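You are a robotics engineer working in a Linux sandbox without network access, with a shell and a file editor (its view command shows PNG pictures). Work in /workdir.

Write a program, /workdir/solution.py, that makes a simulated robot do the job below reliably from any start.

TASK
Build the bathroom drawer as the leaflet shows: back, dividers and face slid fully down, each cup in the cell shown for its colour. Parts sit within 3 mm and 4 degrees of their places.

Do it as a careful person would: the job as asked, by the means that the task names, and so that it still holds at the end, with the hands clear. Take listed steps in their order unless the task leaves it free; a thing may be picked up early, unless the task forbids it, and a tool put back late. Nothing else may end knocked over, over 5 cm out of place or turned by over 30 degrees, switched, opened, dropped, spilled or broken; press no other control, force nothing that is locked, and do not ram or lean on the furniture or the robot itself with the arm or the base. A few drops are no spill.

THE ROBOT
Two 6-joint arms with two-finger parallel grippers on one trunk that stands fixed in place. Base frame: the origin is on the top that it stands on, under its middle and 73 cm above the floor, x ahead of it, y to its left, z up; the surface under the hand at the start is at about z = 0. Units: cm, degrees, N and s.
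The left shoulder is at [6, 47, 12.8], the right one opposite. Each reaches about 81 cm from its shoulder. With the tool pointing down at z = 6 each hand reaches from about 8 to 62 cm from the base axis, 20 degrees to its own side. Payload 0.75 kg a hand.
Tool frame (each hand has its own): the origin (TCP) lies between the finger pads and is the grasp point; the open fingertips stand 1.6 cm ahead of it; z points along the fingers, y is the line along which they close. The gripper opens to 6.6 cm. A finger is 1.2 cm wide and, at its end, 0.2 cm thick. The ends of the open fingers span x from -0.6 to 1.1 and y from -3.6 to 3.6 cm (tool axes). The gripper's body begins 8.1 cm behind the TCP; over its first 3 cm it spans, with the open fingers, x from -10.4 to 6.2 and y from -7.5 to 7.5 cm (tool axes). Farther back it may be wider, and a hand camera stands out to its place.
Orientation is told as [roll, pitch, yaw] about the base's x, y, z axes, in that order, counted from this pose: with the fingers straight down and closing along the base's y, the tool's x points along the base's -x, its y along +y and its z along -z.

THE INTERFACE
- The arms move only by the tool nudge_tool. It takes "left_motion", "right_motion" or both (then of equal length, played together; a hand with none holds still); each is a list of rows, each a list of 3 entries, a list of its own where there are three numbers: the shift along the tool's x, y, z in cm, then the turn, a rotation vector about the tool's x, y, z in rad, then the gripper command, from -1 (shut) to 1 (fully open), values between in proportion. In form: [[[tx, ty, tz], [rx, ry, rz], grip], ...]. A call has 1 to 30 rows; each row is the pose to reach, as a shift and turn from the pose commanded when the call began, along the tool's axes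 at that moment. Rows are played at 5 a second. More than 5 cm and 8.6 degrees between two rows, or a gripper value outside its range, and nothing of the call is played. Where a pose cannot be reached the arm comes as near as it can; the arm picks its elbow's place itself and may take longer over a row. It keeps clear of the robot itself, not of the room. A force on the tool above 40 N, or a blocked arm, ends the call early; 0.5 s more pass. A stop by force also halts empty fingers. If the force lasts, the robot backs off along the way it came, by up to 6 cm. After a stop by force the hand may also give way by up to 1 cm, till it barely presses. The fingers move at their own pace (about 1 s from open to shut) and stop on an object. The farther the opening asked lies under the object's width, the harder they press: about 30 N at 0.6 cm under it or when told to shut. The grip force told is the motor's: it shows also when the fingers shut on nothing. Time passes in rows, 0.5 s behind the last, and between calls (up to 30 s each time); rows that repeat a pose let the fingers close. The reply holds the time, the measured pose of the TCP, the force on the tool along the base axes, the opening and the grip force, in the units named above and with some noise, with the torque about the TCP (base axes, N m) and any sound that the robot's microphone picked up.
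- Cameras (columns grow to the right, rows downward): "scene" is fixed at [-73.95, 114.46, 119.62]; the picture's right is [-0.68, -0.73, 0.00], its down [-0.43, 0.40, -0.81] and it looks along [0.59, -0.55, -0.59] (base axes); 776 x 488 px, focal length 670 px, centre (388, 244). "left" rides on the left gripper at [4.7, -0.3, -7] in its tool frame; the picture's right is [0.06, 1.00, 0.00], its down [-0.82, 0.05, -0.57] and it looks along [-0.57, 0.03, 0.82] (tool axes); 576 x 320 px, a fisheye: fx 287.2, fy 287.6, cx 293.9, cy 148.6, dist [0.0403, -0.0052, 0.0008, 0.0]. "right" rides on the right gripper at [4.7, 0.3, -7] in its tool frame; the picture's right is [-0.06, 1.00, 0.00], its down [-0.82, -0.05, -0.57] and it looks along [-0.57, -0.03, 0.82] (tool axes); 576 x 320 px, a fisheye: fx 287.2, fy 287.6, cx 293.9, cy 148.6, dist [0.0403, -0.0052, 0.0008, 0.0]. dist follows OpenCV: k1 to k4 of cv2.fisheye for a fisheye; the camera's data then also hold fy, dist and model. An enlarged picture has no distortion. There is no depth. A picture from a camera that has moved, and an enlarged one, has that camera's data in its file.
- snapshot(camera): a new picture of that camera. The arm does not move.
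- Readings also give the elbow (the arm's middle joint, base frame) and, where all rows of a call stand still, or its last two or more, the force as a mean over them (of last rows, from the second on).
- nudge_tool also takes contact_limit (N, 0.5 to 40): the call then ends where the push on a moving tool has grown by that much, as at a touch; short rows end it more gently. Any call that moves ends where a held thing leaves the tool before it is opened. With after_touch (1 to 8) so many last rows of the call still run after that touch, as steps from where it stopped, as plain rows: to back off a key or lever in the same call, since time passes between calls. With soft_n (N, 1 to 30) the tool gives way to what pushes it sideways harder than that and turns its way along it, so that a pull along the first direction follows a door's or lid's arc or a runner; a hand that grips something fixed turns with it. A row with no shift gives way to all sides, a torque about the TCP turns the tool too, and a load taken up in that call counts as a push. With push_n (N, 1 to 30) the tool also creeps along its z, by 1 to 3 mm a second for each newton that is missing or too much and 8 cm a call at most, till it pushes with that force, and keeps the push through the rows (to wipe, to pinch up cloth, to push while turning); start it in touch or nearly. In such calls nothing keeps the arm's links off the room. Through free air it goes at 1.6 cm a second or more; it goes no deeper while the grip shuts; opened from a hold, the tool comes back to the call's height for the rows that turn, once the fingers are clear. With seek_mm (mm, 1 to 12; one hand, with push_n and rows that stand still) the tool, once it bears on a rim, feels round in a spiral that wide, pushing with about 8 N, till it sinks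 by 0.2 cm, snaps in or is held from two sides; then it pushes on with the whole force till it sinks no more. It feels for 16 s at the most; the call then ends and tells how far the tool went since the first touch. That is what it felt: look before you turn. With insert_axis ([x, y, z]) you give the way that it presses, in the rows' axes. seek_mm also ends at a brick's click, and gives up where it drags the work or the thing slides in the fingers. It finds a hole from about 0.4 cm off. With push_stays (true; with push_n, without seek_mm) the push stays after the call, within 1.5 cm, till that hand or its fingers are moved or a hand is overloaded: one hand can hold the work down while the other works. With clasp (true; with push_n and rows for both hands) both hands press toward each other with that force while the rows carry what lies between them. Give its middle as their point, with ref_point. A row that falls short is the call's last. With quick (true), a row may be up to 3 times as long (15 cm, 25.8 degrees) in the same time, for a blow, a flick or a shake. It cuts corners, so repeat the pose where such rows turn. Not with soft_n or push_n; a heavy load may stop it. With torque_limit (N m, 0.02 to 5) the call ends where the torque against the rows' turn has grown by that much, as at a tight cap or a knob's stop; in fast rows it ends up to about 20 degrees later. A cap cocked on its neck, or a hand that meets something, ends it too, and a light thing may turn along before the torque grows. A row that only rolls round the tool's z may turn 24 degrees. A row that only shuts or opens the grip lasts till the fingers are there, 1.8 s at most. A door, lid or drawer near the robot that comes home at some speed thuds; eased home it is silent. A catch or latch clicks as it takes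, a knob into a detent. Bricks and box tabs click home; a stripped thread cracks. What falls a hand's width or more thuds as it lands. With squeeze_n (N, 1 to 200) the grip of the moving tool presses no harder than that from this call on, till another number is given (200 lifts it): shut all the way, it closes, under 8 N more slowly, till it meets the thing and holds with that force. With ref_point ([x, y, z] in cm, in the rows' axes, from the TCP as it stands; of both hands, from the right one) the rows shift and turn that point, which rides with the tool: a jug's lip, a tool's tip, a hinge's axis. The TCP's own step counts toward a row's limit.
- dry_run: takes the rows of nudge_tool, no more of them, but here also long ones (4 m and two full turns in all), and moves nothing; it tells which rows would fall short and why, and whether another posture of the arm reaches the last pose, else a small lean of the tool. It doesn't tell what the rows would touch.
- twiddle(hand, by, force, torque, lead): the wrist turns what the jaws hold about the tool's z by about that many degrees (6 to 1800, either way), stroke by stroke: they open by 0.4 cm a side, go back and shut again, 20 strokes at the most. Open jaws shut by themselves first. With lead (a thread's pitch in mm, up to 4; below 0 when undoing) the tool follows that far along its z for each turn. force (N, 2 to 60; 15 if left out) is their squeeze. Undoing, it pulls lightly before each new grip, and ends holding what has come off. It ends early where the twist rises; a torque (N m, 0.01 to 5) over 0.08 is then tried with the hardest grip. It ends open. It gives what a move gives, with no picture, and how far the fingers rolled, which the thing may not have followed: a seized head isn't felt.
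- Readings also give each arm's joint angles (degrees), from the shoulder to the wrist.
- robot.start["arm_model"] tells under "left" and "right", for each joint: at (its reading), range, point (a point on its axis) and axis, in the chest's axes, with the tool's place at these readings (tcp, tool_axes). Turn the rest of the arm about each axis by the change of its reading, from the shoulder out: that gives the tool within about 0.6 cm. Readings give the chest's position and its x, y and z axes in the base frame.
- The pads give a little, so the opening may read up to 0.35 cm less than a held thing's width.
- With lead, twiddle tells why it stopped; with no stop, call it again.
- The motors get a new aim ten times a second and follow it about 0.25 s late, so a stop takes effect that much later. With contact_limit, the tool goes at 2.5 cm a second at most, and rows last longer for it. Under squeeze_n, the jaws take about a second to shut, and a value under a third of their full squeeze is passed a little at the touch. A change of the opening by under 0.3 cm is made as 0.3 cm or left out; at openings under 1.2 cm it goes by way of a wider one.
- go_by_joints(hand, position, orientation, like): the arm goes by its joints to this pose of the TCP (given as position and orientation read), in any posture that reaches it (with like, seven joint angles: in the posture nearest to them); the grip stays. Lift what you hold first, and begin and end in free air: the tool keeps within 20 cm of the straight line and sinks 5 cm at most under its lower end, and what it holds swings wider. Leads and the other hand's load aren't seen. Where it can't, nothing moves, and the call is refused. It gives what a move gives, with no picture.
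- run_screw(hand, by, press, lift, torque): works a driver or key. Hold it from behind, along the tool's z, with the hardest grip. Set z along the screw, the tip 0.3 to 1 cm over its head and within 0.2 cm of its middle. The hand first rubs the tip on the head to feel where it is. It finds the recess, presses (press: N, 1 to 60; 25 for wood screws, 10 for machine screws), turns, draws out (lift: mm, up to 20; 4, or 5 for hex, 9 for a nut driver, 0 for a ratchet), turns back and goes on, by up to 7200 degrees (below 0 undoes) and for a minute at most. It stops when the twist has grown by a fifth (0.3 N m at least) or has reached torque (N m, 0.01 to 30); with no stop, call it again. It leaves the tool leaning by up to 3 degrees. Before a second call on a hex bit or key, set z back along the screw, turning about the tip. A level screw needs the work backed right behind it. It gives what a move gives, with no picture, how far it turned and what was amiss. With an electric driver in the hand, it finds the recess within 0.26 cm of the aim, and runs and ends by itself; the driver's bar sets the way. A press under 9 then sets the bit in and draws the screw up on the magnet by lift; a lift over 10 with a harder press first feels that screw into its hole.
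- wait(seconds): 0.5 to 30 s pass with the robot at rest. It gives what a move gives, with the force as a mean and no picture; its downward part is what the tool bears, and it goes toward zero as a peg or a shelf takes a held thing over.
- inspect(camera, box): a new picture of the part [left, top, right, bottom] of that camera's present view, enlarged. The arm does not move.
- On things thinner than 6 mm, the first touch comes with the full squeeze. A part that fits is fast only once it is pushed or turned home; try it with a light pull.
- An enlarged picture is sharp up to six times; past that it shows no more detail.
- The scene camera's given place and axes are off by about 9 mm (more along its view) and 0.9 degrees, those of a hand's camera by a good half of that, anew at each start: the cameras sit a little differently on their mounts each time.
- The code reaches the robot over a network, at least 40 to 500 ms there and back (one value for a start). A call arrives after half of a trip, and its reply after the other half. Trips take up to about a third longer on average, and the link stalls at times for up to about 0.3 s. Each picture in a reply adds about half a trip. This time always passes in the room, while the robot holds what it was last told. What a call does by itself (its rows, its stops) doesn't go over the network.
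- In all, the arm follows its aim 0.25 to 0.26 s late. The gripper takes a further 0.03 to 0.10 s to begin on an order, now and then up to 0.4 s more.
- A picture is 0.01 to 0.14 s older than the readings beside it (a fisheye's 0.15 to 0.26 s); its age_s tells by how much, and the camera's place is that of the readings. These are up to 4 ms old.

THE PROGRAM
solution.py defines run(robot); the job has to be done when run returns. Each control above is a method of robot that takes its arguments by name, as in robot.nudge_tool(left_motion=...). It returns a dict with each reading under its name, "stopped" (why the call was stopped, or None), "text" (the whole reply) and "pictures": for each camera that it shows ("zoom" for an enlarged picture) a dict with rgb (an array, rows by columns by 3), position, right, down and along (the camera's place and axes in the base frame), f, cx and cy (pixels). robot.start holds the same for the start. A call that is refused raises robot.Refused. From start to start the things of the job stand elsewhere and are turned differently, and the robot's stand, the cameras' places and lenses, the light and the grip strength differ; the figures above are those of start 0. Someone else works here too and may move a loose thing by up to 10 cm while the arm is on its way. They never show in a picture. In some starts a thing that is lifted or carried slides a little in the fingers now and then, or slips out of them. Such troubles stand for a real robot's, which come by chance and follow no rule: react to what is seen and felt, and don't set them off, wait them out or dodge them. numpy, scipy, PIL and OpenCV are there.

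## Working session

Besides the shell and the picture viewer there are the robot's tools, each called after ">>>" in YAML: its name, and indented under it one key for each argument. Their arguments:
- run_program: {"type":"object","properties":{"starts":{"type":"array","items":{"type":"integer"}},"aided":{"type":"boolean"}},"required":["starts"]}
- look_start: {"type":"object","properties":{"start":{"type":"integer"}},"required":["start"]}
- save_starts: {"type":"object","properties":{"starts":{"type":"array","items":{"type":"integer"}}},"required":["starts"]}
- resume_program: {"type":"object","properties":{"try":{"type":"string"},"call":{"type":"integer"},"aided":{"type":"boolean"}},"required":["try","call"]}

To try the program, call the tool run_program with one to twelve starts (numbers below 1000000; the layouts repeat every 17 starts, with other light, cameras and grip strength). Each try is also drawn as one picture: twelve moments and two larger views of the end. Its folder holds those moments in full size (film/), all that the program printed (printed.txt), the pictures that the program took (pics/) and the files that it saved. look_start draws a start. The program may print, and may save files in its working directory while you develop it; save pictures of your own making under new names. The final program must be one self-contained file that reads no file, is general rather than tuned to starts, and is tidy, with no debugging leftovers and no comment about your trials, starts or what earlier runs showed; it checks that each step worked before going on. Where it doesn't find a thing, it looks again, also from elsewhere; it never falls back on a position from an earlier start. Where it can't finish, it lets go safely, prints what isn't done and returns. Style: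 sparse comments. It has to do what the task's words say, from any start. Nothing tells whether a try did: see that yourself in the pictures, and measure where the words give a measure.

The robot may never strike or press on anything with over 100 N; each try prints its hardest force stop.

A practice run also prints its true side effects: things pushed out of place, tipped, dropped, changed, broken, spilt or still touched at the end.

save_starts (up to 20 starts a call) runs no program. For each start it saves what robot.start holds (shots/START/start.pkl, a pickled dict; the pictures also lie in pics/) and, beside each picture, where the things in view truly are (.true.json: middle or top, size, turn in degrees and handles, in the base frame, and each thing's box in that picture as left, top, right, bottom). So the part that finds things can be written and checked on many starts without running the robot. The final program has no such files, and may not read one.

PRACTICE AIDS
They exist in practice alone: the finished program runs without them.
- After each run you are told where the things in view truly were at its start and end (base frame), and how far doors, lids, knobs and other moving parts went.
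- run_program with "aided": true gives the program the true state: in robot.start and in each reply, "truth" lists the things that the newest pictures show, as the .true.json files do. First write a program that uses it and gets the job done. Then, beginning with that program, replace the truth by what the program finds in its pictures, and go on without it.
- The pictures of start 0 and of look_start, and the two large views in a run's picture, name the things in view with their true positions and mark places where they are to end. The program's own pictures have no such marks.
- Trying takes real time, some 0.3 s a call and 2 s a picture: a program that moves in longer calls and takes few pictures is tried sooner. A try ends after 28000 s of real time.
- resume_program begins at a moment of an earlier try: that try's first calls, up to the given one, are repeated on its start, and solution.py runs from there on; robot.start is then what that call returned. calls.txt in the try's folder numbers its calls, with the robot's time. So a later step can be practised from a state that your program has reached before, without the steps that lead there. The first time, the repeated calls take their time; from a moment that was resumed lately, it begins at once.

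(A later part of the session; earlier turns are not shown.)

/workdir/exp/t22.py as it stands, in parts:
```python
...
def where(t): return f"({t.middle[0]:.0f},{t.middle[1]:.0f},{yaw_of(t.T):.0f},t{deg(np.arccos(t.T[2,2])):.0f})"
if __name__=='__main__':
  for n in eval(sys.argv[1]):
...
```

```bash
cd /workdir && ls src exp && wc -l src/*.py && ls runs/036_start102/pics | tail -12 && tail -5 runs/036_start102/calls.txt | cut -c1-200; ls shots | head -30; cat shots/0/pics/*scene.true.json 2>/dev/null | head -c 2500
```

```text
exp:
base0.py
c1.py
c2.py
drop.py
dry.py
dry2.py
dry3.py
e1.py
e2.py
e3.py
e4.py
e5.py
e6.py
e7.py
e8.py
faces.pkl
faceslip.py
fit1.pkl
fit1.py
fit10.py
fit2.pkl
fit2.py
fit3.py
fit3_2.pkl
fit3_7.pkl
fit4.py
fit5.py
fit6.py
fit7.pkl
fit7.py
fit8.py
fit9.py
harness.py
j1.py
j2.py
p30.py
p31.py
p32.py
p33.py
par.py
pfit.py
t1.py
t2.py
t20.py
t21.py
t22.py
t23.py
t24.py
t3.py
t4.py
t5.py
t6.py
t7.py
t8.py
t9.py

src:
a_geom.py
b_vision.py
c_parts.py
d_arm.py
e_plan.py
f_scene.py
g_grasp.py
h_find.py
i_handle.py
j_job.py
   153 src/a_geom.py
   378 src/b_vision.py
   147 src/c_parts.py
   303 src/d_arm.py
   168 src/e_plan.py
   203 src/f_scene.py
   286 src/g_grasp.py
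   276 src/h_find.py
   286 src/i_handle.py
   219 src/j_job.py
  2419 total
777_zoom.json
777_zoom.png
779_zoom.json
779_zoom.png
783_zoom.json
783_zoom.png
787_zoom.json
787_zoom.png
790_zoom.json
790_zoom.png
793_zoom.json
793_zoom.png
738 1777.5 s nudge_tool
739 1778.8 s wait
740 1779.1 s inspect
741 1799.7 s wait
742 1804.2 s nudge_tool
0
1
10
11
12
13
14
15
16
2
3
4
5
6
7
8
9
{"time_s": 0.0, "things": [{"name": "drawer shell", "centre": [26.2, 1.2, 4.7], "size": [26.0, 21.3, 7.0], "yaw": 80.0, "tilt": 0, "foot_top_z": [1.2, 8.2], "box": [391, 215, 510, 303]}, {"name": "drawer back", "centre": [31.5, -24.8, 4.4], "size": [24.5, 0.9, 6.4], "yaw": 0.0, "tilt": 0, "foot_top_z": [1.2, 7.6], "box": [464, 190, 528, 240]}, {"name": "long divider", "centre": [31.5, -16.0, 3.5], "size": [24.5, 0.6, 4.5], "yaw": 0.0, "tilt": 0, "foot_top_z": [1.2, 5.7], "box": [445, 206, 508, 247]}, {"name": "long divider", "centre": [31.5, -20.3, 3.5], "size": [24.5, 0.6, 4.5], "yaw": 0.0, "tilt": 0, "foot_top_z": [1.2, 5.7], "box": [455, 200, 517, 246]}, {"name": "short divider", "centre": [33.5, 23.0, 3.5], "size": [17.4, 0.6, 4.5], "yaw": 0.0, "tilt": 0, "foot_top_z": [1.2, 5.7], "box": [353, 260, 397, 301]}, {"name": "short divider", "centre": [33.5, 27.0, 3.5], "size": [17.4, 0.6, 4.5], "yaw": 0.0, "tilt": 0, "foot_top_z": [1.2, 5.7], "box": [342, 266, 386, 309]}, {"name": "short divider", "centre": [33.5, 31.0, 3.5], "size": [17.4, 0.6, 4.5], "yaw": 0.0, "tilt": 0, "foot_top_z": [1.2, 5.7], "box": [331, 272, 363, 309]}, {"name": "square cup", "centre": [24.0, 44.5, 4.0], "size": [5.2, 5.2, 6.2], "yaw": 149.0, "tilt": 18, "foot_top_z": [-0.1, 8.0], "box": [320, 317, 349, 351]}, {"name": "square cup", "centre": [11.2, 20.2, 2.5], "size": [5.2, 5.2, 6.2], "yaw": -177.0, "tilt": 88, "foot_top_z":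 [-0.2, 5.3], "box": [425, 303, 456, 337]}, {"name": "square cup", "centre": [36.0, 40.3, 4.3], "size": [5.2, 5.2, 6.2], "yaw": -154.0, "tilt": 0, "foot_top_z": [1.2, 7.4], "box": [305, 286, 331, 319]}, {"name": "square cup", "centre": [17.7, 27.6, 4.3], "size": [5.2, 5.2, 6.2], "yaw": -13.0, "tilt": 0, "foot_top_z": [1.2, 7.4], "box": [389, 297, 416, 332]}, {"name": "bathroom drawer face", "centre": [27.2, -40.0, 2.3], "size": [28.0, 4.1, 9.5], "yaw": -26.0, "tilt": 124, "foot_top_z": [-2.1, 6.6], "box": [507, 176, 570, 235]}, {"name": "drawer kit board", "centre": [31.5, 4.0, 1.4], "size": [78.0, 30.0, 2.8], "yaw": -90.0, "tilt": 0, "foot_top_z": [0.0, 2.8], "box": [288, 193, 553, 351]}, {"name": "leaflet", "centre": [56.8, 42.0, 13.3], "size": [42.0, 19.3, 26.5], "yaw": -90.0, "tilt": 0, "foot_top_z": [0.0, 26.5], "box": [174, 166, 349, 333]}]}
```

```bash
cd /workdir && cat src/c_parts.py && cat src/i_handle.py
```

```text
# ---------------------------------------------------------------- the kit, measured in cm

BOARD_TOP = 1.2
FLOOR, RIM, PITCH = 0.6, 7.0, 6.05
LONG_ROWS, BACK_ROW, MIDDLE_ROW = (6.95, 13.0), 19.2, 9.975


def mirrored(items, signs=(-1, 1, 1)):
    return list(items) + [np.array(item) * signs for item in items]


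def make_shell():
    """Origin: bottom middle of the outer front; y runs to the back."""
    wide, deep, inner, slot, front = 13.0, 20.7, 11.8, 12.3, 1.2
    cuts = [0] + [y + s * w for y, w in zip(LONG_ROWS + (BACK_ROW,), (0.33, 0.33, 0.48)) for s in (-1, 1)] + [deep]
    boxes = [((slot, 0, 0), (wide, deep, RIM - 0.2)), ((slot + 0.2, 0, 0), (wide, deep, RIM)),
             ((7.95, -0.6, 0), (9.05, 0, 4.6))]
    edges = [((wide, 0, RIM), (wide, deep, RIM)), ((wide, 0, 0), (wide, deep, 0)),
             ((wide, 0, 0), (wide, 0, RIM)), ((wide, deep, 0), (wide, deep, RIM)),
             ((inner, front, FLOOR), (inner, front, RIM)), ((inner, deep, FLOOR), (inner, deep, RIM)),
             ((inner, 0, RIM), (wide, 0, RIM)), ((inner, deep, RIM), (wide, deep, RIM)),
             ((7.7, -0.6, 0), (7.7, -0.6, 4.5)), ((9.3, -0.6, 0), (9.3, -0.6, 4.5)), ((7.7, -0.6, 0), (9.3, -0.6, 0))]
    for k, (a, b) in enumerate(zip(cuts[::2], cuts[1::2])):
        top_a, top_b = a + 0.2 * (k > 0), b - 0.2 * (k < 3)
        boxes += [((inner, a, 0), (slot + 0.1, b, RIM - 0.2)), ((inner, top_a, 0), (slot, top_b, RIM))]
        if k < 3:
            edges += [((inner, max(top_a, front), RIM), (inner, top_b, RIM)), ((slot, top_a, RIM), (slot, top_b, RIM)),
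                      ((inner, b, FLOOR), (inner, b, RIM - 0.2)), ((inner, max(a, front), FLOOR), (inner, b, FLOOR))]
        if k > 0:
            edges.append(((inner, a, FLOOR), (inner, a, RIM - 0.2)))
    across = [(inner, 0, RIM), (inner, front, RIM), (wide, 0, 0), (wide, deep, 0), (inner, deep, FLOOR),
              (inner, front, FLOOR)]
    middle = [((-wide, 0, 0), (wide, deep, FLOOR)), ((-inner, 0, 0), (inner, front, RIM))]
    walls = [((inner, 0, 0), (wide, deep, RIM)), ((7.7, -0.6, 0), (9.3, 0, 5.3))]
    return Body(mirrored(boxes) + middle, mirrored(edges) + [((-x, y, z), (x, y, z)) for x, y, z in across],
                solid=mirrored(walls) + middle)


def make_divider(half, slots, slotted_top):
    """Origin: middle of the bottom edge."""
    t, height = 0.3, 4.5
    xs = [-half] + [c + s * 0.34 for c in slots for s in (-1, 1)] + [half]
    plain, slotted = (0, height) if slotted_top else (height, 0)
    root, mouth = (slotted + (plain - slotted) * d / height for d in (2.3, 0.2))
    boxes = [((-half, -t, plain), (half, t, root))]
    edges = [((-half, t, plain), (half, t, plain)), ((-half, t, 0), (-half, t, height)), ((half, t, 0), (half, t, height))]
    for a, b in zip(xs[::2], xs[1::2]):
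        boxes.append(((a, -t, 0), (b, t, height)))
        edges.append(((a + 0.2 * (a > -half), t, slotted), (b - 0.2 * (b < half), t, slotted)))
    for a, b in zip(xs[1:-1:2], xs[2:-1:2]):
        edges += [((a, t, mouth), (a, t, root)), ((b, t, mouth), (b, t, root)), ((a, t, root), (b, t, root))]
    ends = [((x, -t, z), (x, t, z)) for x in (-half, half) for z in (0, height)]
    return Body(boxes, mirrored(edges, (1, -1, 1)) + ends, solid=[((-half, -t, 0), (half, t, height))])


def make_back_corners(back, cut=0.4):
    """What tells the back's bottom from its top: the lower corners are cut off, the upper ones sharp."""
    x, y, z = back.high
    paths = [np.linspace((x - 0.8 * cut, y, 0.2 * cut), (x - 0.2 * cut, y, 0.8 * cut), 4)]
    paths += [np.linspace((x, y, z), end, 3) for end in ((x - 0.6 * cut, y, z), (x, y, z - 0.6 * cut))]
    return Body(back.boxes, mirrored(mirrored([e for p in paths for e in zip(p, p[1:])]), (1, -1, 1)))


def make_face():
    """Origin: middle of the bottom edge of the side that meets the shell."""
    panel, bar = ((-14, -1.6, 0), (14, 0, 9.5)), ((-5.5, -4.1, 4.9), (5.5, -3.3, 5.7))
    slot = [((7.96, 0, 0.6), (7.96, 0, 5.5)), ((9.04, 0, 0.6), (9.04, 0, 5.5)), ((7.96, 0, 5.5), (9.04, 0, 5.5))]
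    return Body([panel, bar] + mirrored([((4.4, -3.4, 4.95), (5.1, -1.6, 5.65))]),
                box_edges(*panel) + box_edges(*bar) + mirrored(slot))


def rounded_edge(a, b, radius, first, last, facets):
    """Outline edges of a quarter round that runs from a to b between two faces with these normals."""
    normals = [unit(np.multiply(first, math.cos(t)) + np.multiply(last, math.sin(t)))
               for t in np.linspace(0, math.pi / 2, 2 * facets + 1)]
    return [np.array([a + radius * n, b + radius * n, before, after])
            for before, n, after in zip(normals[::2], normals[1::2], normals[2::2])]


def make_cup():
    """Origin: middle of the bottom."""
    lip, out = ((2.47, -2.09, 6.13), (2.47, 2.09, 6.13)), np.array([1, 0, -0.033])
    outline = rounded_edge(*lip, 0.17, out, EZ, 2) + rounded_edge(*lip, 0.17, -out, EZ, 2)
    outline += rounded_edge((2.06, -1.83, 0.37), (2.06, 1.83, 0.37), 0.37, out, -EZ, 2)
    outline += rounded_edge((1.89, 1.89, 0.4), (2.08, 2.08, 6), 0.55, out, rz(90) @ out, 3)
    wall = [np.array(((x - 0.1, 0.15 - x, z0), (x, x - 0.15, z1)))
            for z0, z1, x in ((0.2, 2, 2.3), (2, 4, 2.39), (4, 6.15, 2.48))]
    turns = [rz(90 * k).T for k in range(4)]
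    return Body([((-2.2, -2.2, 0.1), (2.2, 2.2, 0.4))] + [box @ turn for turn in turns for box in wall], [], 0.4,
                [edge @ turn for turn in turns for edge in outline], [((-2.58, -2.58, 0), (2.58, 2.58, 6.2))])


def make_leaflet():
    """Origin: middle of the foot; x to the reader's right, y up the sheet."""
    def frame(x0, y0, x1, y1):
        c = [(x0, y0, 0), (x1, y0, 0), (x1, y1, 0), (x0, y1, 0)]
        return list(zip(c, c[1:] + c[:1]))
    lines = [((x, 0.7, 0), (x, 27.2, 0)) for x in (-10.2, -0.15, 9.85)] + [((-20, 13.95, 0), (20, 13.95, 0))]
    drawing = frame(10.65, 3.72, 19.2, 10.52) + [((13.15, 2.5, 0), (16.7, 2.5, 0)), ((10.3, 3.2, 0), (19.5, 3.2, 0))]
    return Body([((-21, 0, -0.6), (21, 30, -0.1))], frame(-21, 0, 21, 30) + lines + drawing * 3, 1.0,
                solid=[((-21, 0, -6), (21, 30, 0))])


def make_fingers(width):
    """The fingertips' outline as the hand's own camera sees it, in the tool frame."""
    y = width / 2 - 0.01
    edges = [((0.83, y, 1.61), (-0.15, y, 1.61)), ((0.83, y + 0.22, 1.61), (1.43, y + 1.53, -1.39)),
             ((-0.15, y, 1.61), (-1.97, y + 0.51, -3.39))]
    return Body([((0, 0, -30), (0.1, 0.1, -29))], mirrored(edges, (1, -1, 1)), 0.3)


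SHELL, FACE, CUP, LEAFLET = make_shell(), make_face(), make_cup(), make_leaflet()
LONG = make_divider(12.25, (-PITCH, 0, PITCH), True)
SHORT = make_divider(8.7, (-PITCH / 2, PITCH / 2), False)
BACK = Body([((-12.25, -0.45, 0), (12.25, 0.45, 6.4))], box_edges((-12.25, -0.45, 0), (12.25, 0.45, 6.4)))
BACK_CORNERS = make_back_corners(BACK)

# Where each plate's rack stands on the board.
RACKS = [("back", BACK, (0, -28.83)), ("long divider", LONG, (0, -20.03)), ("long divider", LONG, (0, -24.33)),
         ("short divider", SHORT, (2, 19.03)), ("short divider", SHORT, (2, 23.03)),
         ("short divider", SHORT, (2, 27.03)), ("face", FACE, (0, -33.3))]


# The raised counter beside the board, and the space that is left to what lies on it.
COUNTER = [((4, 60, 0), (80, 140, 19.5)), ((22, 65, 0), (80, 140, 30))]


def make_board():
    slab, blocks = ((-15, -39, 0), (15, 39, BOARD_TOP)), []
    for _, body, (x, y) in RACKS:
        (_, near, _), (half, far, _) = body.boxes[0]
        for end in (x - half + 1.4, x + half - 1.4):
            for a, b in ((far + 0.09, far + 0.86), (near - 0.86, near - 0.09)):
                blocks.append(((end - 0.9, y + a, BOARD_TOP), (end + 0.9, y + b, BOARD_TOP + 1.6)))
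    edges = [e for box in [slab] + blocks for e in box_edges(*box) if min(e[0][2], e[1][2]) == box[1][2]]
    board = Body([slab] + blocks, edges, 0.7)
    board.solid = np.vstack([board.solid, COUNTER])
    return board


BOARD = make_board()


def cell_middle(column, row):
    return np.array([(column - 1.5) * PITCH, MIDDLE_ROW + (row - 1) * PITCH, FLOOR])


# ---------------------------------------------------------------- handling parts

def squared(grip, in_hand):
    """A part's pose in the hand once the pads have centred it and turned it flat between them."""
    D = in_hand @ grip.T
    return pose(D[:3, 3] * (1, 0, 1), ry(deg(math.atan2(D[0, 2], D[2, 2])))) @ inv(grip.T)


def actual_grip(arm):
    grip = copy.copy(arm.grip)
    grip.T, grip.kind, grip.skew, grip.spare = inv(arm.in_hand), None, 0, 0.04
    return grip


def corner_offsets(thing, T):
    """How far a thing's corners lie from where they would in the pose T, along that pose's axes."""
    return apply(inv(T) @ thing.T, thing.body.corners) - thing.body.corners


class Handler(Finder):
    @property
    def drawer(self):
        return [self.shell] + [t for t in self.things if t.goal]

    def place_drawer(self, T):
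        motion = T @ inv(self.shell.T)
        for thing in self.drawer:
            thing.T = motion @ thing.T

    def fit_drawer(self, views, T, shift, turn):
        """Fits the drawer to the pictures from a first guess; returns how well it fits, and its pose."""
        self.place_drawer(T)
        drawer = self.drawer
        search([(v, t) for v in views for t in drawer], sliding(drawer, self.shell.middle, shift, turn), self.things, 5, 500, 2)
        shares = np.array([support(v, t, self.things) for v in views for t in drawer])
        whole = shares[:, 0] @ shares[:, 1] / max(shares[:, 1].sum(), 100)
        return max(whole, fit_of(views, self.shell, self.things, 0.5) - 0.05), self.shell.T

    def track_drawer(self, views):
        """Follows small shifts of the drawer; tells whether the pictures still show it there."""
        start = self.shell.T
        fit, T = self.fit_drawer(views, start, 0.25, 0.8)
        if fit < 0.52:
            wider = self.fit_drawer(views, start, 0.7, 2.5)
            print("  drawer", round(fit, 2), "elsewhere", round(wider[0], 2), delta(start, wider[1]))  #D
            fit, T = wider if wider[0] > fit + 0.1 else (fit, T)
        self.place_drawer(T if fit > 0.36 else start)
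        return fit > 0.36

    def find_drawer(self):
        """Looks for the drawer after it has been pushed aside."""
        start, middle = self.shell.T, self.shell.middle
        known = [t for t in self.things if t not in self.drawer]
        self.unseen = [lump([(SHELL.low - (10, 10, 0), SHELL.high + (10, 10, 0))], start)]
        try:
            for steep in (55, 88), (45, 70), (35, 88):
                views = self.view_spot(middle, 3, steep)
                guesses = self.shell_guesses(views, middle, yaw_of(start) + np.arange(-70, 71, 4), known) if views else []
                fit, T = max((self.fit_drawer(views, T, 0.7, 2.5) for T in guesses + [start] * bool(views)),
                             key=lambda f: f[0], default=(0, start))
                print("  drawer found", len(views), round(fit, 2), delta(start, T))  #D
                self.drawer_lost = fit < 0.45
                self.place_drawer(start if self.drawer_lost else T)
                if not self.drawer_lost:
                    return
        finally:
            self.unseen = []
        raise Trouble("the drawer was not found again")

    def follow_drawer(self, views):
        before = self.shell.T
        shown = self.track_drawer(views)
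        far, angle = gap(before, self.shell.T)
        if not shown or far > 1.5 or angle > 4:
            dbg(views, self.drawer, self.things, "drawer moved")  #D
            self.drawer_lost = True
            raise Trouble("the drawer has been moved")

    def measure(self, arm, with_drawer=True):
        """Finds by both cameras how the part sits in the hand, and where the drawer is."""
        part, drawer, others = arm.held, self.drawer * with_drawer, self.things
        views = [self.sighted(arm.other, [part] + drawer[:1]), arm.picture()]
        frees = [Free(v, v.arm.tool[:3, 3], 0.08, 0.2) for v in views]
        pairs = [(v, t) for v in views for t in [self.board] + drawer]
        before = self.shell.T, arm.in_hand  #D
        if with_drawer:
            self.follow_drawer(views)
            frees.append(sliding(drawer, self.shell.middle, 0.3, 1))
            refine(pairs, frees, others, (4, 2.5))
        start, pivot, axes, results = part.T, arm.tool[:3, 3], arm.tool[:3, :3], []
        for wide in (1, 3.5):
            part.T = start
            slip = Free(part, pivot, [0.3 * wide, 0.08, 0.3 * wide], [0.7, 3.5 * wide, 0.7], axes)
            search([(v, part) for v in views], slip, others, 6, int(1500 * wide), 3)
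            results.append((fit_of(views, part, others) - 0.02 * wide, part.T, slip))
        _, part.T, slip = max(results, key=lambda r: r[0])
        refine(pairs + [(v, part) for v in views], frees + [slip], others, (4, 2.5, 2.5))
        fit = fit_of(views, part, others, 0.5 if with_drawer else 1)
        dbg(views, [part] + drawer, others, f"measure {fit:.2f} {support(views[0], part, others)[0]:.2f} {support(views[1], part, others)[0]:.2f} ({results[0][0] - results[1][0]:+.2f}) {fit_of(views, self.shell, others):.2f} shell {delta(before[0], self.shell.T)} slid {delta(arm.tool, part.T @ inv(before[1]))}" + (f" at {delta(self.shell.T @ arm.seat, part.T)}" if with_drawer else ""))  #D
        if fit < 0.45:
            part.T = start
            raise Trouble(f"the {part.name} does not show in the hand")
        arm.in_hand = inv(arm.tool) @ part.T

    def watch(self, arm, things, poses=()):
        """Brings the other hand's camera to a good view, out of the way of this arm in the given tool poses."""
        postures = [q for q in (arm.linkage.ik(T, 0) for T in poses) if q is not None]
        swept = [t for q in postures for t in arm_things(arm, q)]
        if not self.go_to_vantage(arm.other, things, swept):
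            raise NoWay(f"no camera can be brought to the {things[0].name}")

    def close_on(self, arm, grip, thing):
        """Brings the open hand from in front of a thing into its grip and shuts it."""
        T, arm.grip, thing.disturbed = grip.on(thing), grip, True
        arm.move(backed(T, 3.2))
        arm.settle(backed(T, 3.2), 0.12, 2)
        if grip.opening - grip.width < 0.6:
            arm.settle(backed(T, 2.4), 0.06, 3)
            arm.ease(arm.line(T, 0.15))
        else:
            arm.move(T, 0.5, contact_limit=14)
        arm.settle(T, 0.15, 2)
        arm.set_grip(0, 12 if thing.body is CUP else 200)
        print("  gripped", arm.width, grip.width, delta(T, arm.tool), arm.force)  #D
        if not grip.width - 0.45 < arm.width < grip.width + 0.4 + 0.05 * abs(grip.skew):
            raise Trouble(f"the {thing.name} is not in the fingers")
        arm.held, arm.in_hand = thing, squared(grip, inv(arm.tool) @ thing.T)

    def let_go(self, arm, opening):
        arm.held = None
        arm.set_grip(opening)
        arm.move(backed(arm.tool, 4))

    def lift(self, arm, gently=False):
        for height in (10, 8, 6, 4, 2):
            try:
                path = arm.line(shifted(arm.tool, height * EZ), 0.3 if gently else 0.7)
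            except NoWay:
                continue
            return arm.ease(path) if gently else arm.follow(path)

    def pick(self, arm, grip, thing):
        self.park(arm.other)
        self.go(arm, arm.linkage.ik(backed(grip.on(thing), 6), 0.5), 1.5)
        arm.set_grip(grip.opening)
        before = thing.T
        fit = self.refit([self.sighted(arm, [thing])], thing, 0.15, 0.7)
        if fit < (0.35 if gap(before, thing.T)[0] < 0.3 else 0.45):
            thing.T = before
            arm.setbacks.append(arm.q)
            raise Trouble(f"the {thing.name} is not where it was")
        self.close_on(arm, grip, thing)
        self.lift(arm)

    def hand_over(self, giver, grip, meeting_pose):
        taker, part = giver.other, giver.held
        self.go(giver, giver.linkage.ik(meeting_pose @ inv(giver.in_hand), 1))
        self.watch(giver, [part])
        self.measure(giver, False)
        if gap(part.T, meeting_pose)[0] > 0.4:
            giver.move(meeting_pose @ inv(giver.in_hand))
            self.measure(giver, False)
        if hands_apart(part.body, actual_grip(giver))[grip] < 0.5:
            raise Trouble(f"the {part.name} has slid in the fingers")
        taker.set_grip(grip.opening)
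        self.go(taker, taker.linkage.ik(backed(part.T @ grip.T, 6), 1), 1.5)
        self.close_on(taker, grip, part)
        self.let_go(giver, giver.grip.opening)
        with contextlib.suppress(NoWay):
            self.park(giver)

    def set_down(self, arm, T):
        part = arm.held
        self.go(arm, arm.linkage.ik(shifted(T, 3 * EZ) @ inv(arm.in_hand), 0.5))
        self.watch(arm, [part], [T @ inv(arm.in_hand), backed(T @ inv(arm.in_hand), 4)])
        self.measure(arm, False)
        arm.move(shifted(T, 0.15 * EZ) @ inv(arm.in_hand), 0.4)
        self.let_go(arm, arm.grip.opening)
        part.T = T

    def align(self, arm, target):
        """Holds the part at a pose in the drawer's frame."""
        for _ in range(3):
            if np.abs(corner_offsets(arm.held, self.shell.T @ target)).max() < 0.2:
                break
            T = self.shell.T @ target @ inv(arm.in_hand)
            if target[2, 3] > RIM or arm.held.body is CUP:
                arm.move(T, 0.5, contact_limit=18)
            else:
                arm.ease(arm.line(T, 0.2))
            arm.settle(T, 0.08, 2)
            self.measure(arm)

    def work_down(self, arm, seat, top, bottom, play):
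        """Lowers the part slowly from one height over its seat to another while it feels from side to side."""
        half, poses = arm.held.body.high[0], []
        for k, t in enumerate(np.linspace(0, 1, 26)):
            x, y, turn = play * min(1, 5 * (1 - t)) * np.sin(2 * math.pi * k / np.array([10, 7, 12.5]))
            y = min(y, 0.05) if arm.held.body is FACE else y
            offset = pose([0.7 * x, y, top + (bottom - top) * t], rz(deg(turn / max(half, 6))))
            poses.append(self.shell.T @ seat @ offset @ inv(arm.in_hand))
        arm.ease(arm.joint_path(poses))

    def put_in(self, arm, goal):
        part = arm.held

        def plan():
            cost, seat, release = placing(arm, actual_grip(arm), goal, self.shell, self.room_for(part))
            if cost == math.inf:
                raise NoWay(f"the {part.name} cannot be put in as it is held")
            return seat, release

        def tool_at(height):
            return self.shell.T @ shifted(seat, height * EZ) @ inv(arm.in_hand)

        def heights():
            self.measure(arm)
            return corner_offsets(part, self.shell.T @ seat)[:, 2]

        seat, release = plan()
        arm.seat = seat  #D
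        hover = self.shell.T @ shifted(seat, goal.hover) @ inv(arm.in_hand)
        self.go(arm, arm.linkage.ik(hover, 0.5))
        if part.body is FACE:
            arm.settle(hover, 0.1, 3)
        self.watch(arm, [part, self.shell], [tool_at(release), backed(tool_at(release), 4)])
        self.measure(arm)
        release = plan()[1]
        for top, bottom in goal.gates:
            for attempt in range(4):
                start = min(top + 0.3, corner_offsets(part, self.shell.T @ seat)[:, 2].max())
                if attempt or start == top + 0.3:
                    start = top + 0.3
                    self.align(arm, shifted(seat, start * EZ))
                self.work_down(arm, seat, start, bottom, (0.06 if part.body is CUP else 0.12) * (1 + 0.35 * attempt))
                h = heights()
                print("  GATE", top, attempt, h.min().round(2), h.max().round(2), arm.force)  #D
                if h.max() < (top + bottom) / 2:
                    break
                arm.ease(arm.line(tool_at(top + 0.4), 0.2))
                self.measure(arm)
            else:
                raise Trouble(f"the {part.name} keeps catching")
        for attempt in range(4):
            arm.ease(arm.line(tool_at(release + 0.1), 0.18))
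            h = heights() - release
            print("  DOWN", attempt, release, h.min().round(2), h.max().round(2), arm.force)  #D
            if h.max() < (0.9 if part.body is CUP else 0.5) and np.ptp(h) < 0.45:
                break
            arm.ease(arm.line(tool_at(release + h.mean() + 0.4), 0.1))
        else:
            raise Trouble(f"the {part.name} does not slide down")
        self.let_go(arm, parting(arm.grip))
        part.T = self.shell.T @ seat
        self.check_seat(part, goal, self.sighted(arm.other, [self.shell, part]))

    def over_seat(self, part, goal):
        """Whether a part has left the fingers above the place where it is to go."""
        apart = part.middle - apply(self.shell.T @ goal.poses[0], part.body.middle)
        return np.linalg.norm(apart[:2]) < 2.5 and all(arm.held is not part for arm in self.arms)

    def check_seat(self, part, goal, view=None):
        """Counts a part as built in if a picture, by default a new one, shows it in its seat."""
        seat = min(goal.poses, key=lambda T: gap(self.shell.T @ T, part.T)[1])
        if self.off_seat(part, seat, view or self.view_thing(part, self.shell)) < 0.3:
            part.T, part.goal = self.shell.T @ seat, goal
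            return True
        return False

    def off_seat(self, part, seat, view):
        """How far a picture shows a part to stand over its seat; not a number if it does not show there."""
        drawer, others = self.drawer, self.things
        self.track_drawer([view])
        frees = [Free(view, view.arm.tool[:3, 3], 0.08, 0.2), sliding(drawer, self.shell.middle, 0.3, 1)]
        refine([(view, t) for t in [self.board] + drawer if t is not part], frees, others, (4, 2.5, 2.5))
        part.T = T = self.shell.T @ seat
        turn = 1.5 if part.body is CUP else [1.2, 2, 0.5]
        search([(view, part)], Free(part, part.middle, [0.08, 0.08, 0.6], turn, T[:3, :3]), others, 6, 1500, 3)
        heights, fit = corner_offsets(part, T)[:, 2], fit_of([view], part, others, 0.5)
        dbg([view], [part], others, f"seated {fit:.2f} {heights.max():.2f} {delta(T, part.T)}")  #D
        if fit < (0.68 if part.body is CUP else 0.5) or heights.min() < -0.35:
            part.T = T
            return math.nan
        return heights.max()
```

```bash
cd /workdir && cat src/j_job.py && sed -n 1,30p src/h_find.py && sed -n '/def find_leaflet/,$p' src/h_find.py
```

```text
# ---------------------------------------------------------------- building the drawer

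class Job(Handler):
    drawer_lost = False

    def goals(self):
        rim, throat = (RIM - FLOOR, 5.7), (5.8, 5.0)
        goals = [Goal("back", BACK, (0, BACK_ROW, FLOOR), (0, 180), [rim, throat])]
        goals += [Goal("long divider", LONG, (0, y, FLOOR), (0, 180), [rim, throat]) for y in LONG_ROWS[::-1]]
        goals += [Goal("short divider", SHORT, (x, MIDDLE_ROW, FLOOR), (90, 270), [rim, (2.2, 1.4)]) for x in (0, -PITCH, PITCH)]
        for (column, row), colour in sorted(self.pattern.items(), key=lambda c: -abs(c[0][0] - 1.5) - abs(c[0][1] - 1)):
            goals.append(Goal(colour + " cup", CUP, cell_middle(column, row), range(0, 360, 90), [(4.5, 3.7)], colour))
        return goals + [Goal("face", FACE, (0, 0, 0), (0,), [(5.4, 4.0)])]

    def clutter(self, thing):
        """Everything but a thing itself and the surfaces that it can rest on."""
        fixed = [lump(self.stands.body.solid[1:]), lump(BOARD.solid[1:], self.board.T)]
        return Room(fixed + [t for t in self.things if t not in (thing, self.board)])

    def free_spots(self, body, R, room):
        """Poses in which a body turned by R rests level and well clear of other things, the roomiest first."""
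        rest, found = resting(body, R), []
        for spot in grid((10, 46), (-44, 45), 3):
            grounds = self.ground(1.3 * (apply(rest, body.corners) * (1, 1, 0)) + spot)
            T = shifted(rest, spot + grounds[0] * EZ)
            spare = room.clearance(moved_balls(shifted(T, 0.5 * EZ), body_balls(body)))
            if np.ptp(grounds) == 0 and spare > 1.5:
                found.append((min(spare, 4) - abs(spot[1]) / 15, T))
        return [T for _, T in sorted(found, key=lambda f: -f[0])]

    def relay(self, cup, firsts, lasts, room):
        """The cheapest way to stand a cup where a hand that can put it in gets hold of it."""
        firsts, lasts = cheapest(firsts), cheapest(lasts)
        best = math.inf, None, None
        for spot in self.free_spots(CUP, np.eye(3), self.clutter(cup))[:24:2]:
            for yaw in range(0, 90, 30):
                T = spot @ pose(R=rz(yaw))
                again = min((cost + picking(arm, grip, Thing(CUP, T), room) for cost, arm, grip in lasts[:12]), default=math.inf)
                for (cost, arm, grip), quarter in itertools.product(firsts[:40], range(4)):
                    if cost + again + RELAY < best[0]:
                        there = T @ pose(R=rz(90 * quarter))
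                        total = cost + setting_down(arm, grip, there, room) + again + RELAY
                        best = min(best, (total, [(arm, grip, None)], there), key=lambda b: b[0])
        return best

    def plan(self, goal, thing):
        """Cost, holds and, for a cup, a stop on the way, of the best way to bring a thing to its goal."""
        nearer = self.nearer_first(thing.middle)[0]
        if not nearer.held and np.linalg.norm(thing.middle - nearer.given.shoulder) < 25:
            self.park(nearer)
        room, holds = self.room_for(thing), list(itertools.product(self.arms, grips_of(goal.body)))
        firsts = [(0, arm, actual_grip(arm)) for arm in self.arms if arm.held] or first_holds(self.arms, thing, room)
        ways = [(cost + placing(arm, grip, goal, self.shell, room)[0], [(arm, grip, None)], None) for cost, arm, grip in firsts]
        best = min(ways + [(math.inf, None, None)], key=lambda w: w[0])
        if best[0] > HANDOVER + 2:
            lasts = [(placing(arm, grip, goal, self.shell, room)[0], arm, grip) for arm, grip in holds]
            lasts = [hold for hold in lasts if hold[0] < math.inf]
            if goal.body is CUP:
                best = min(best, self.relay(thing, firsts, lasts, room), key=lambda w: w[0])
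            cost, steps = best_chain(goal.body, firsts, lasts, room, best[0])
            best = (cost, steps, None) if steps else best
        if best[1] is None and firsts and firsts[0][1].held:
            passed_on = [(grip.cost + 2 * HANDOVER, firsts[0][1].other, grip) for grip in grips_of(goal.body) if not grip.inserts]
            best = *best_chain(goal.body, firsts, passed_on, room), None
        return best

    def loose_parts(self, goal):
        return [t for t in self.things if t.body is goal.body and t.colour == goal.colour and not t.goal]

    def lose(self, thing):
        self.things.remove(thing)
        self.missing.append(thing)

    def find_again(self, lost):
        if sum(t.body is lost.body for t in self.things) < sum(goal.body is lost.body for goal in self.goals()):
            for thing in self.seek(lost.body, lost.name, lost.middle * (1, 1, 0) + 3 * EZ):
                thing.disturbed = lost.disturbed

    def choose(self, goal):
        """A part for the goal, seen just now, with the plan for it; first one that may lie in the way of others."""
        for arm in self.arms:
            if arm.held:
                return arm.held, self.plan(goal, arm.held)
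        for _ in range(4):
            while self.missing:
                self.find_again(self.missing.pop())
            if not self.loose_parts(goal):
                self.seek(goal.body, goal.name, self.shell.middle)
            plans = sorted(((t, self.plan(goal, t)) for t in self.loose_parts(goal)), key=lambda p: p[1][0] - 50 * p[0].disturbed)
            if not plans:
                break
            thing, before = plans[0][0], plans[0][0].T
            if not self.examine(thing):
                self.lose(thing)
            elif thing in self.loose_parts(goal):
                far, angle = gap(before, thing.T)
                return (thing, self.plan(goal, thing)) if far > 0.3 or angle > 2 else plans[0]
        raise Trouble(f"no {goal.name} was found")

    def advance(self, goal):
        """Brings a part to its goal, or to a stop on the way there."""
        if self.drawer_lost:
            self.find_drawer()
        for part in self.loose_parts(goal):
            if self.over_seat(part, goal) and any(self.check_seat(part, goal) for _ in range(2)):
                return
        thing, (cost, steps, stop) = self.choose(goal)
        if cost == math.inf:
            raise NoWay(f"no way was found to bring the {goal.name} to its place")
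        print(goal.name, round(cost, 1), [(a.side, g.T[:3, 3].round(1).tolist(), round(180 - tilt_of(g.T))) + (f'sk{g.skew}',) * bool(g.skew) for a, g, _ in steps], "" if stop is None else stop[:3, 3])  #D
        arm, grip, _ = steps[0]
        if not arm.held:
            self.pick(arm, grip, thing)
        for arm, grip, meeting_pose in steps[1:]:
            self.hand_over(arm.other, grip, meeting_pose)
        if stop is not None:
            self.set_down(arm, stop)
        elif arm.grip.inserts:
            self.put_in(arm, goal)

    def recover(self, goal=None):
        """Notes what has been dropped and brings both hands into free air."""
        self.left.call("wait", seconds=1.0)
        for arm in self.arms:
            if arm.held and arm.width < arm.grip.width - 0.45:
                print("  DROPPED", arm.held.name, arm.held.middle)  #D
                part, arm.held = arm.held, None
                if arm.other.held is not part and not (goal and self.over_seat(part, goal)):
                    self.lose(part)
        for arm in sorted(self.arms, key=lambda a: bool(a.held)):
            if not arm.held and arm.opening == 0:
                arm.set_grip(arm.grip.opening)
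            if Room(self.obstacles(arm)).clearance(arm_balls(arm, arm.q, carried_balls(arm))) < 1.0:
                if arm.held:
                    self.lift(arm, True)
                else:
                    arm.move(backed(arm.tool, 4))

    def is_done(self, goal):
        return any(t.goal and t.goal.key == goal.key for t in self.things)

    def fit_part(self, goal):
        trouble, self.looks_left = None, LOOKS
        self.eyes, self.left.setbacks, self.right.setbacks = [], [], []
        for _ in range(12):
            try:
                if trouble:
                    self.recover(goal)
                trouble = None
                self.advance(goal)
            except Trouble as new:
                print("  TROUBLE", new)  #D
                trouble = new
            if self.is_done(goal):
                return
            checkpoint(self, "again")  #D
        raise trouble or Trouble(f"the {goal.name} could not be brought to its place")

    def standing_proud(self):
        """The parts that two last looks at the drawer and then two close ones all show over their seats."""
        views, proud = self.view_spot(self.shell.middle, 2, (50, 70)), []
        for part in self.drawer[1:]:
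            seat = inv(self.shell.T) @ part.T
            close_looks = (self.view_thing(part, self.shell) for _ in range(2))
            with contextlib.suppress(Trouble):
                if all(self.off_seat(part, seat, view) > 0.4 for view in itertools.chain(views, close_looks)):
                    proud.append(part.name)
            part.T = self.shell.T @ seat
        return proud

    def put_aside(self, arm):
        """Lets go of a part on a free spot, or else on what is under it."""
        part, grip = arm.held, actual_grip(arm)
        room, turns = self.room_for(part), [rz(a) @ R for R in (np.eye(3), part.T[:3, :3]) for a in range(0, 360, 45)]
        spots = (T for R in turns for T in self.free_spots(part.body, R, self.clutter(part))[:20])
        spot = next((T for T in spots if setting_down(arm, grip, T, room) < math.inf), None)
        with contextlib.suppress(Trouble):
            if spot is not None:
                self.go(arm, arm.linkage.ik(shifted(spot, 4 * EZ) @ grip.T))
            corners = apply(part.T, part.body.corners)
            arm.move(shifted(arm.tool, (self.ground(corners) - corners[:, 2]).max() * EZ), 0.3, contact_limit=5)
        self.let_go(arm, grip.opening)

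    def finish(self):
        with contextlib.suppress(Trouble):
            self.recover()
        for arm in sorted(self.arms, key=lambda a: not a.held):
            with contextlib.suppress(Trouble):
                if arm.held:
                    self.put_aside(arm)
            with contextlib.suppress(Trouble):
                self.park(arm)

    def build(self):
        """Fits the parts in the leaflet's order; returns what is not done."""
        goals = self.goals()
        for k, goal in enumerate(goals):
            if self.is_done(goal):  #D
                continue  #D
            checkpoint(self, goal.name)  #D
            try:
                self.fit_part(goal)
            except Trouble as trouble:
                return f"{', '.join(g.name for g in goals[k:])} ({trouble})"
        checkpoint(self, "last look")  #D
        return ", ".join(f"{name} is not fully down" for name in self.standing_proud())


def run(robot):
    job = Job(robot)
    try:
        job.take_stock()
        undone = job.build()
    except Trouble as trouble:
        undone = f"the drawer ({trouble})"
    job.finish()
    print(f"Not done: {undone}" if undone else "The drawer is built.")


# ---------------------------------------------------------------- finding loose things

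def resting_poses(body):
    if body is CUP:
        turns = [rz(a) for a in range(0, 90, 15)] + [rz(a) @ ry(88) for a in range(0, 360, 15)]
    elif body is FACE:
        turns = [rz(a) @ rx(t) for a in range(0, 360, 6) for t in (0, 65, 80, 105, 124, -90)]
    else:
        turns = [rz(a) @ rx(t) for a in range(0, 180, 6) for t in (0, 180, 90, -90, 70, -70, 110, -110)]
    return [resting(body, R) for R in turns]


def tumbled_turns(body):
    """Groups of turns; of each group a dropped body takes the one in which it lies lowest."""
    if body is CUP:
        return [np.array([rz(a) @ ry(b) @ rz(c)]) for a in range(0, 360, 20) for b in range(0, 181, 20) for c in range(0, 80, 22)]
    return [np.array([rz(a) @ ry(b) @ rx(c) for b in range(-36, 37, 4)])
            for a in range(0, 360 if body is FACE else 180, 6) for c in range(0, 180 if body is BACK else 360, 18)]


def heaped_poses(body, spots, things, cell=0.3):
    """A table of the poses in which a dropped body may lie or lean on other things."""
    origin = spots[:, :2].min(0) - 20
    relief = np.zeros(((np.ptp(spots[:, :2], axis=0) + 40) / cell).astype(int), np.float32)
    boxes = [apply(t.T, list(itertools.product(*zip(*box)))) for t in things for box in t.body.solid]
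    for corners in sorted(boxes, key=lambda c: c[:, 2].max()):
        outline = np.rint((corners[:, :2] - origin) / cell).astype(np.int32)
        cv2.fillConvexPoly(relief, cv2.convexHull(outline[:, ::-1].copy()), float(corners[:, 2].max()))
    def find_leaflet(self):
        R = ry(-60) @ rz(-90)
        rests = [pose([*-(rz(a) @ R @ LEAFLET.middle)[:2], 0.33], rz(a) @ R) for a in range(-15, 16, 3)]
        table, views = pose_table(rests, grid((48, 68), (-50, 60), 0.8)), self.views
        for y in (None, 32, 20, 44, 0, -20, -40):
            if y is not None:
                views = self.view_spot(np.array([50.0, y, 8]), 2, (25, 55))
            with explained(views, self.things):
                scores = sweep(views, LEAFLET, table, 6, 120)
                leaflet = Thing(LEAFLET, table[np.unravel_index(scores.argmax(), scores.shape)].copy(), "leaflet")
                best = sorted(views, key=lambda v: -len(visible_samples(v, leaflet, self.things)))[:4]
                fit = search([(v, leaflet) for v in best], sliding(leaflet, leaflet.middle, 0.6, 2), self.things, 4, 600)
            print("  leaflet", y, round(fit, 2), leaflet.T[:3, 3].round(1))  #D
            if fit > 0.48:
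                pattern = self.read_leaflet(leaflet)
                if pattern:
                    self.things.append(leaflet)
                    return pattern
        raise Trouble("the leaflet could not be read")

    def read_leaflet(self, leaflet):
        """The colour that the drawing from above shows for each cell that takes a cup."""
        cells = np.array([(11.95 + 1.985 * column, 5 + 1.985 * row, 0) for column, row in CELLS])
        middle = apply(leaflet.T, cells.mean(0))
        arm = self.nearer_first(middle)[0]
        self.park(arm.other)
        options = self.viewpoints(arm, middle, (22, 30), (25, 60), 60, 3)
        if not self.go_to_best(arm, sorted(options, key=lambda o: -unit(o[1][:3, 3] - middle) @ leaflet.T[:3, 2])):
            return None
        view = arm.picture(apply(leaflet.T, [(4, -1, 0), (23, -1, 0), (4, 16, 0), (23, 16, 0)]))
        fit = search([(view, leaflet)], Free(leaflet, middle, 0.4, 1), self.things, 6, 2500)
        patch = np.array([(x, y, 0) for x in (-0.35, 0, 0.35) for y in (-0.35, 0, 0.35)])
        uv = view.project(apply(leaflet.T, cells[:, None] + patch))
        shades = np.median(tealness(view.colours(uv)).reshape(len(CELLS), -1), 1)
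        order = np.argsort(-shades)
        steps = -np.diff(shades[order])
        dbg([view], [leaflet], self.things, f"leaflet {fit:.2f} {shades[order].round(2)}")  #D
        if fit < 0.5 or not view.shows(uv).all() or min(steps[1], steps[3]) < 2 * max(steps[0], steps[2], 0.06):
            return None
        return {CELLS[k]: colour for k, colour in zip(order, ("teal", "teal", "white", "white"))}

    def take_stock(self):
        """Finds every part of the kit and reads where the cups go."""
        self.survey()
        checkpoint(self, "surveyed")  #D
        self.find_parts()

    def find_parts(self):
        self.pattern = self.find_leaflet()
        self.unseen = [lump([((8, -70, 0), (70, 70, 9))])]
        for thing in [t for t in self.things if t.body in (BACK, LONG, SHORT, FACE)]:
            if fit_of(self.views, thing, self.things) < (0.55 if thing.body is FACE else 0.3):
                self.things.remove(thing)
                self.seek(thing.body, thing.name, thing.middle, 1, self.views)
        self.seek(CUP, "cup", apply(self.board.T, [-5, 26, 3]), 4, self.views)
        self.unseen = []
```

```bash
cd /workdir && cat > colourcheck.py <<'EOF'
import sys, glob, json, cv2, numpy as np
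run=sys.argv[1]; starts=sys.argv[2:]
rows=[]
for s in starts:
    d=f'runs/{run}_start{s}/pics'
    zs=sorted(glob.glob(d+'/*_zoom.png'), key=lambda p:int(p.split('/')[-1].split('_')[0]))
    print(s,len(zs),[z.split('/')[-1] for z in zs[:14]], zs[-2:])
EOF
python colourcheck.py 036 102 103 | cut -c1-600; cat runs/036_start102/pics/793_zoom.json; sed -n '/^def cup_grips/,/^def grips_of/p;/^class Goal/,/^def pick_poses/p' src/g_grasp.py; grep -n "CELLS" src/*.py | head -3
```

```text
102 170 ['008_zoom.png', '012_zoom.png', '016_zoom.png', '020_zoom.png', '024_zoom.png', '028_zoom.png', '032_zoom.png', '037_zoom.png', '041_zoom.png', '046_zoom.png', '050_zoom.png', '054_zoom.png', '058_zoom.png', '062_zoom.png'] ['runs/036_start102/pics/790_zoom.png', 'runs/036_start102/pics/793_zoom.png']
103 183 ['008_zoom.png', '012_zoom.png', '016_zoom.png', '020_zoom.png', '024_zoom.png', '028_zoom.png', '032_zoom.png', '037_zoom.png', '043_zoom.png', '048_zoom.png', '052_zoom.png', '056_zoom.png', '060_zoom.png', '064_zoom.png'] ['runs/036_start103/pics/971_zoom.png', 'runs/036_start103/pics/975_zoom.png']
{"position": [15.93, 4.79, 28.77], "right": [-0.385, 0.839, -0.3843], "down": [0.5581, 0.5434, 0.6271], "along": [0.735, 0.0269, -0.6776], "f": 343.1, "cx": 213.2, "cy": 439.5, "age_s": 0.21}def cup_grips():
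    grips = []
    for quarter, side in itertools.product(range(4), (-1, 1)):
        turn = rz(90 * quarter)
        for tilt, z in itertools.product((0, 12, 24, 36, 48), (4.75, 5.3)):
            if tilt or quarter < 2:
                approach = turn @ ry(tilt) @ -EZ
                grips.append(Grip(np.array([0, 0, z]) - 1.2 * approach, approach, turn @ EY * side, 5.15,
                                  0.3 * (tilt / 20) ** 2 + 0.7 * (z - 4.75), True))
        for tilt, z in itertools.product((45, 60, 75, 90, 110, 135, 160, 180), (1.8, 3.3, 4.6)):
            approach = turn @ ry(tilt) @ -EZ
            grips.append(Grip(np.array([0, 0, z]) - 0.6 * approach, approach, turn @ EY * side, 4.85 + z / 18, 1 + tilt / 200))
        for tilt in (0, 20, -20, 35, -35):
            approach = turn @ rz(tilt) @ EX
            point = 3.1 * EZ - (2.47 / math.cos(rad(tilt)) - 0.3) * approach
            grips.append(Grip(point, approach, EZ * side, 6.2, 5 + abs(tilt) / 50))
    return grips


@functools.lru_cache(maxsize=None)
def grips_of(body):
class Goal:
    """A place in the shell for a part, in each of the turns that come to the same.

    Gates are the spans of height over the seat in which the part may catch on something."""

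    def __init__(self, name, body, point, turns, gates, colour=None):
        self.name, self.body, self.gates, self.colour = name, body, gates, colour
        self.poses, self.key = [pose(point, rz(a)) for a in turns], tuple(point)
        inward = np.clip((0, MIDDLE_ROW, 0) - np.multiply(point, (1, 1, 0)), -0.8, 0.8)
        self.hover = {CUP: inward, FACE: -EY}.get(body, 0) + (RIM - point[2] + 2.5) * EZ


def release_height(body, grip, T, room):
    """How far over its seat a part has to be let go for the fingers to stay clear."""
    heights, spare = (np.arange(0, 2.2, 0.3), 0.22) if body is CUP else ((0,), grip.spare)
    for height in heights:
        if room.clearance(moved_balls(shifted(T, height * EZ) @ grip.T, hand_balls(parting(grip)))) > spare:
            return height
    return None


def parting(grip):
    return round(min(6.6, grip.width + 0.8), 1)


def placing(arm, grip, goal, shell, room):
    """Cost, seat (in the shell's frame) and release height of the best way to put the part in with this grip."""
    best = math.inf, None, None
    for seat in goal.poses if grip.inserts else ():
        T = shell.T @ seat
        if arm.linkage.ik(T @ grip.T) is None:
            continue
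        height = release_height(goal.body, grip, T, room)
        if height is not None:
            low = shifted(T, height * EZ) @ grip.T
            poses = [backed(low, 4), low, shifted(T, 4 * EZ) @ grip.T, shell.T @ shifted(seat, goal.hover) @ grip.T]
            cost = reach_cost(arm, poses, parting(grip), room, grip.spare / 2) + 0.4 * height + 1.1 * grip.cost
            best = min(best, (cost, seat, height), key=lambda b: b[0])
    return best


def pick_poses(grip, thing):
src/h_find.py:63:CELLS = list(itertools.product(range(4), range(3)))
src/h_find.py:243:        cells = np.array([(11.95 + 1.985 * column, 5 + 1.985 * row, 0) for column, row in CELLS])
src/h_find.py:254:        shades = np.median(tealness(view.colours(uv)).reshape(len(CELLS), -1), 1)
```

```bash
cd /workdir && cat > colourcheck.py <<'EOF'
"""Leaflet close-up beside the finished drawer, the latter warped to a top view with the face at the bottom."""
import sys, glob, json, cv2, numpy as np
def load(p):
    c=json.load(open(p[:-4]+'.json')); return cv2.imread(p), {k:np.array(v) for k,v in c.items()}
def proj(c,P):
    d=P-c['position']; z=d@c['along']
    return np.stack([c['cx']+c['f']*(d@c['right'])/z, c['cy']+c['f']*(d@c['down'])/z],-1), z
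def warp(img,c,O,U,V,w,h,px):
    us,vs=np.meshgrid(np.linspace(-w/2,w/2,int(w*px)),np.linspace(h/2,-h/2,int(h*px)))
    uv,z=proj(c,O+us[...,None]*U+vs[...,None]*V)
    ok=(z>0)&(uv[...,0]>0)&(uv[...,0]<img.shape[1])&(uv[...,1]>0)&(uv[...,1]<img.shape[0])
    return cv2.remap(img,uv[...,0].astype('f'),uv[...,1].astype('f'),cv2.INTER_LINEAR), ok.mean()
def sheet(run,shells,out):
    tiles=[]
    for s,(x,y,a,ly) in shells.items():
        zs=sorted(glob.glob(f'runs/{run}_start{s}/pics/*_zoom.png'), key=lambda p:int(p.split('/')[-1].split('_')[0]))
        U=np.array([0,-1.,0]); V=np.array([.5,0,.866]); O=np.array([56.8,ly,13.3])+14.9*U-8*V+[-2,0,0]
        best=None
        for p in zs[:30]:
            img,c=load(p); t,ok=warp(img,c,O,U,V,18,15,13.4)
            sc=c['f']/np.linalg.norm(O-c['position'])*(ok>.6)*ok
            if best is None or sc>best[0]: best=sc,t
        a=np.radians(a); U=np.array([np.cos(a),np.sin(a),0]); V=np.array([-np.sin(a),np.cos(a),0])
        ends=[warp(*load(p),np.array([x,y,7.5]),U,V,30,30,6.7)[0] for p in zs[-1:]]
        t=np.hstack([cv2.resize(best[1],(240,200))]+[cv2.resize(e,(200,200)) for e in ends])
        cv2.putText(t,str(s),(4,18),0,.6,(0,0,255),2); tiles.append(t)
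    while len(tiles)%3: tiles.append(tiles[0]*0)
    cv2.imwrite(out,np.vstack([np.hstack(tiles[i:i+3]) for i in range(0,len(tiles),3)]))
if __name__=='__main__':
    sheet('036',{102:(26.3,1.3,80,42),103:(30.2,4.4,-11,42),104:(30.6,3.6,-18,42),105:(25.5,-2.6,164,32),106:(29.7,-4.6,20,32),107:(36.3,7.9,-4,42),108:(36.5,-8.9,-95,32),109:(24.3,3.8,21,42),110:(31.7,-9.8,8,32),111:(22.7,3.4,118,42),112:(38.2,2.3,-81,42),113:(33.7,4.1,-90,42)},'colours036.png')
EOF
python colourcheck.py
```

```text
(no output)
```

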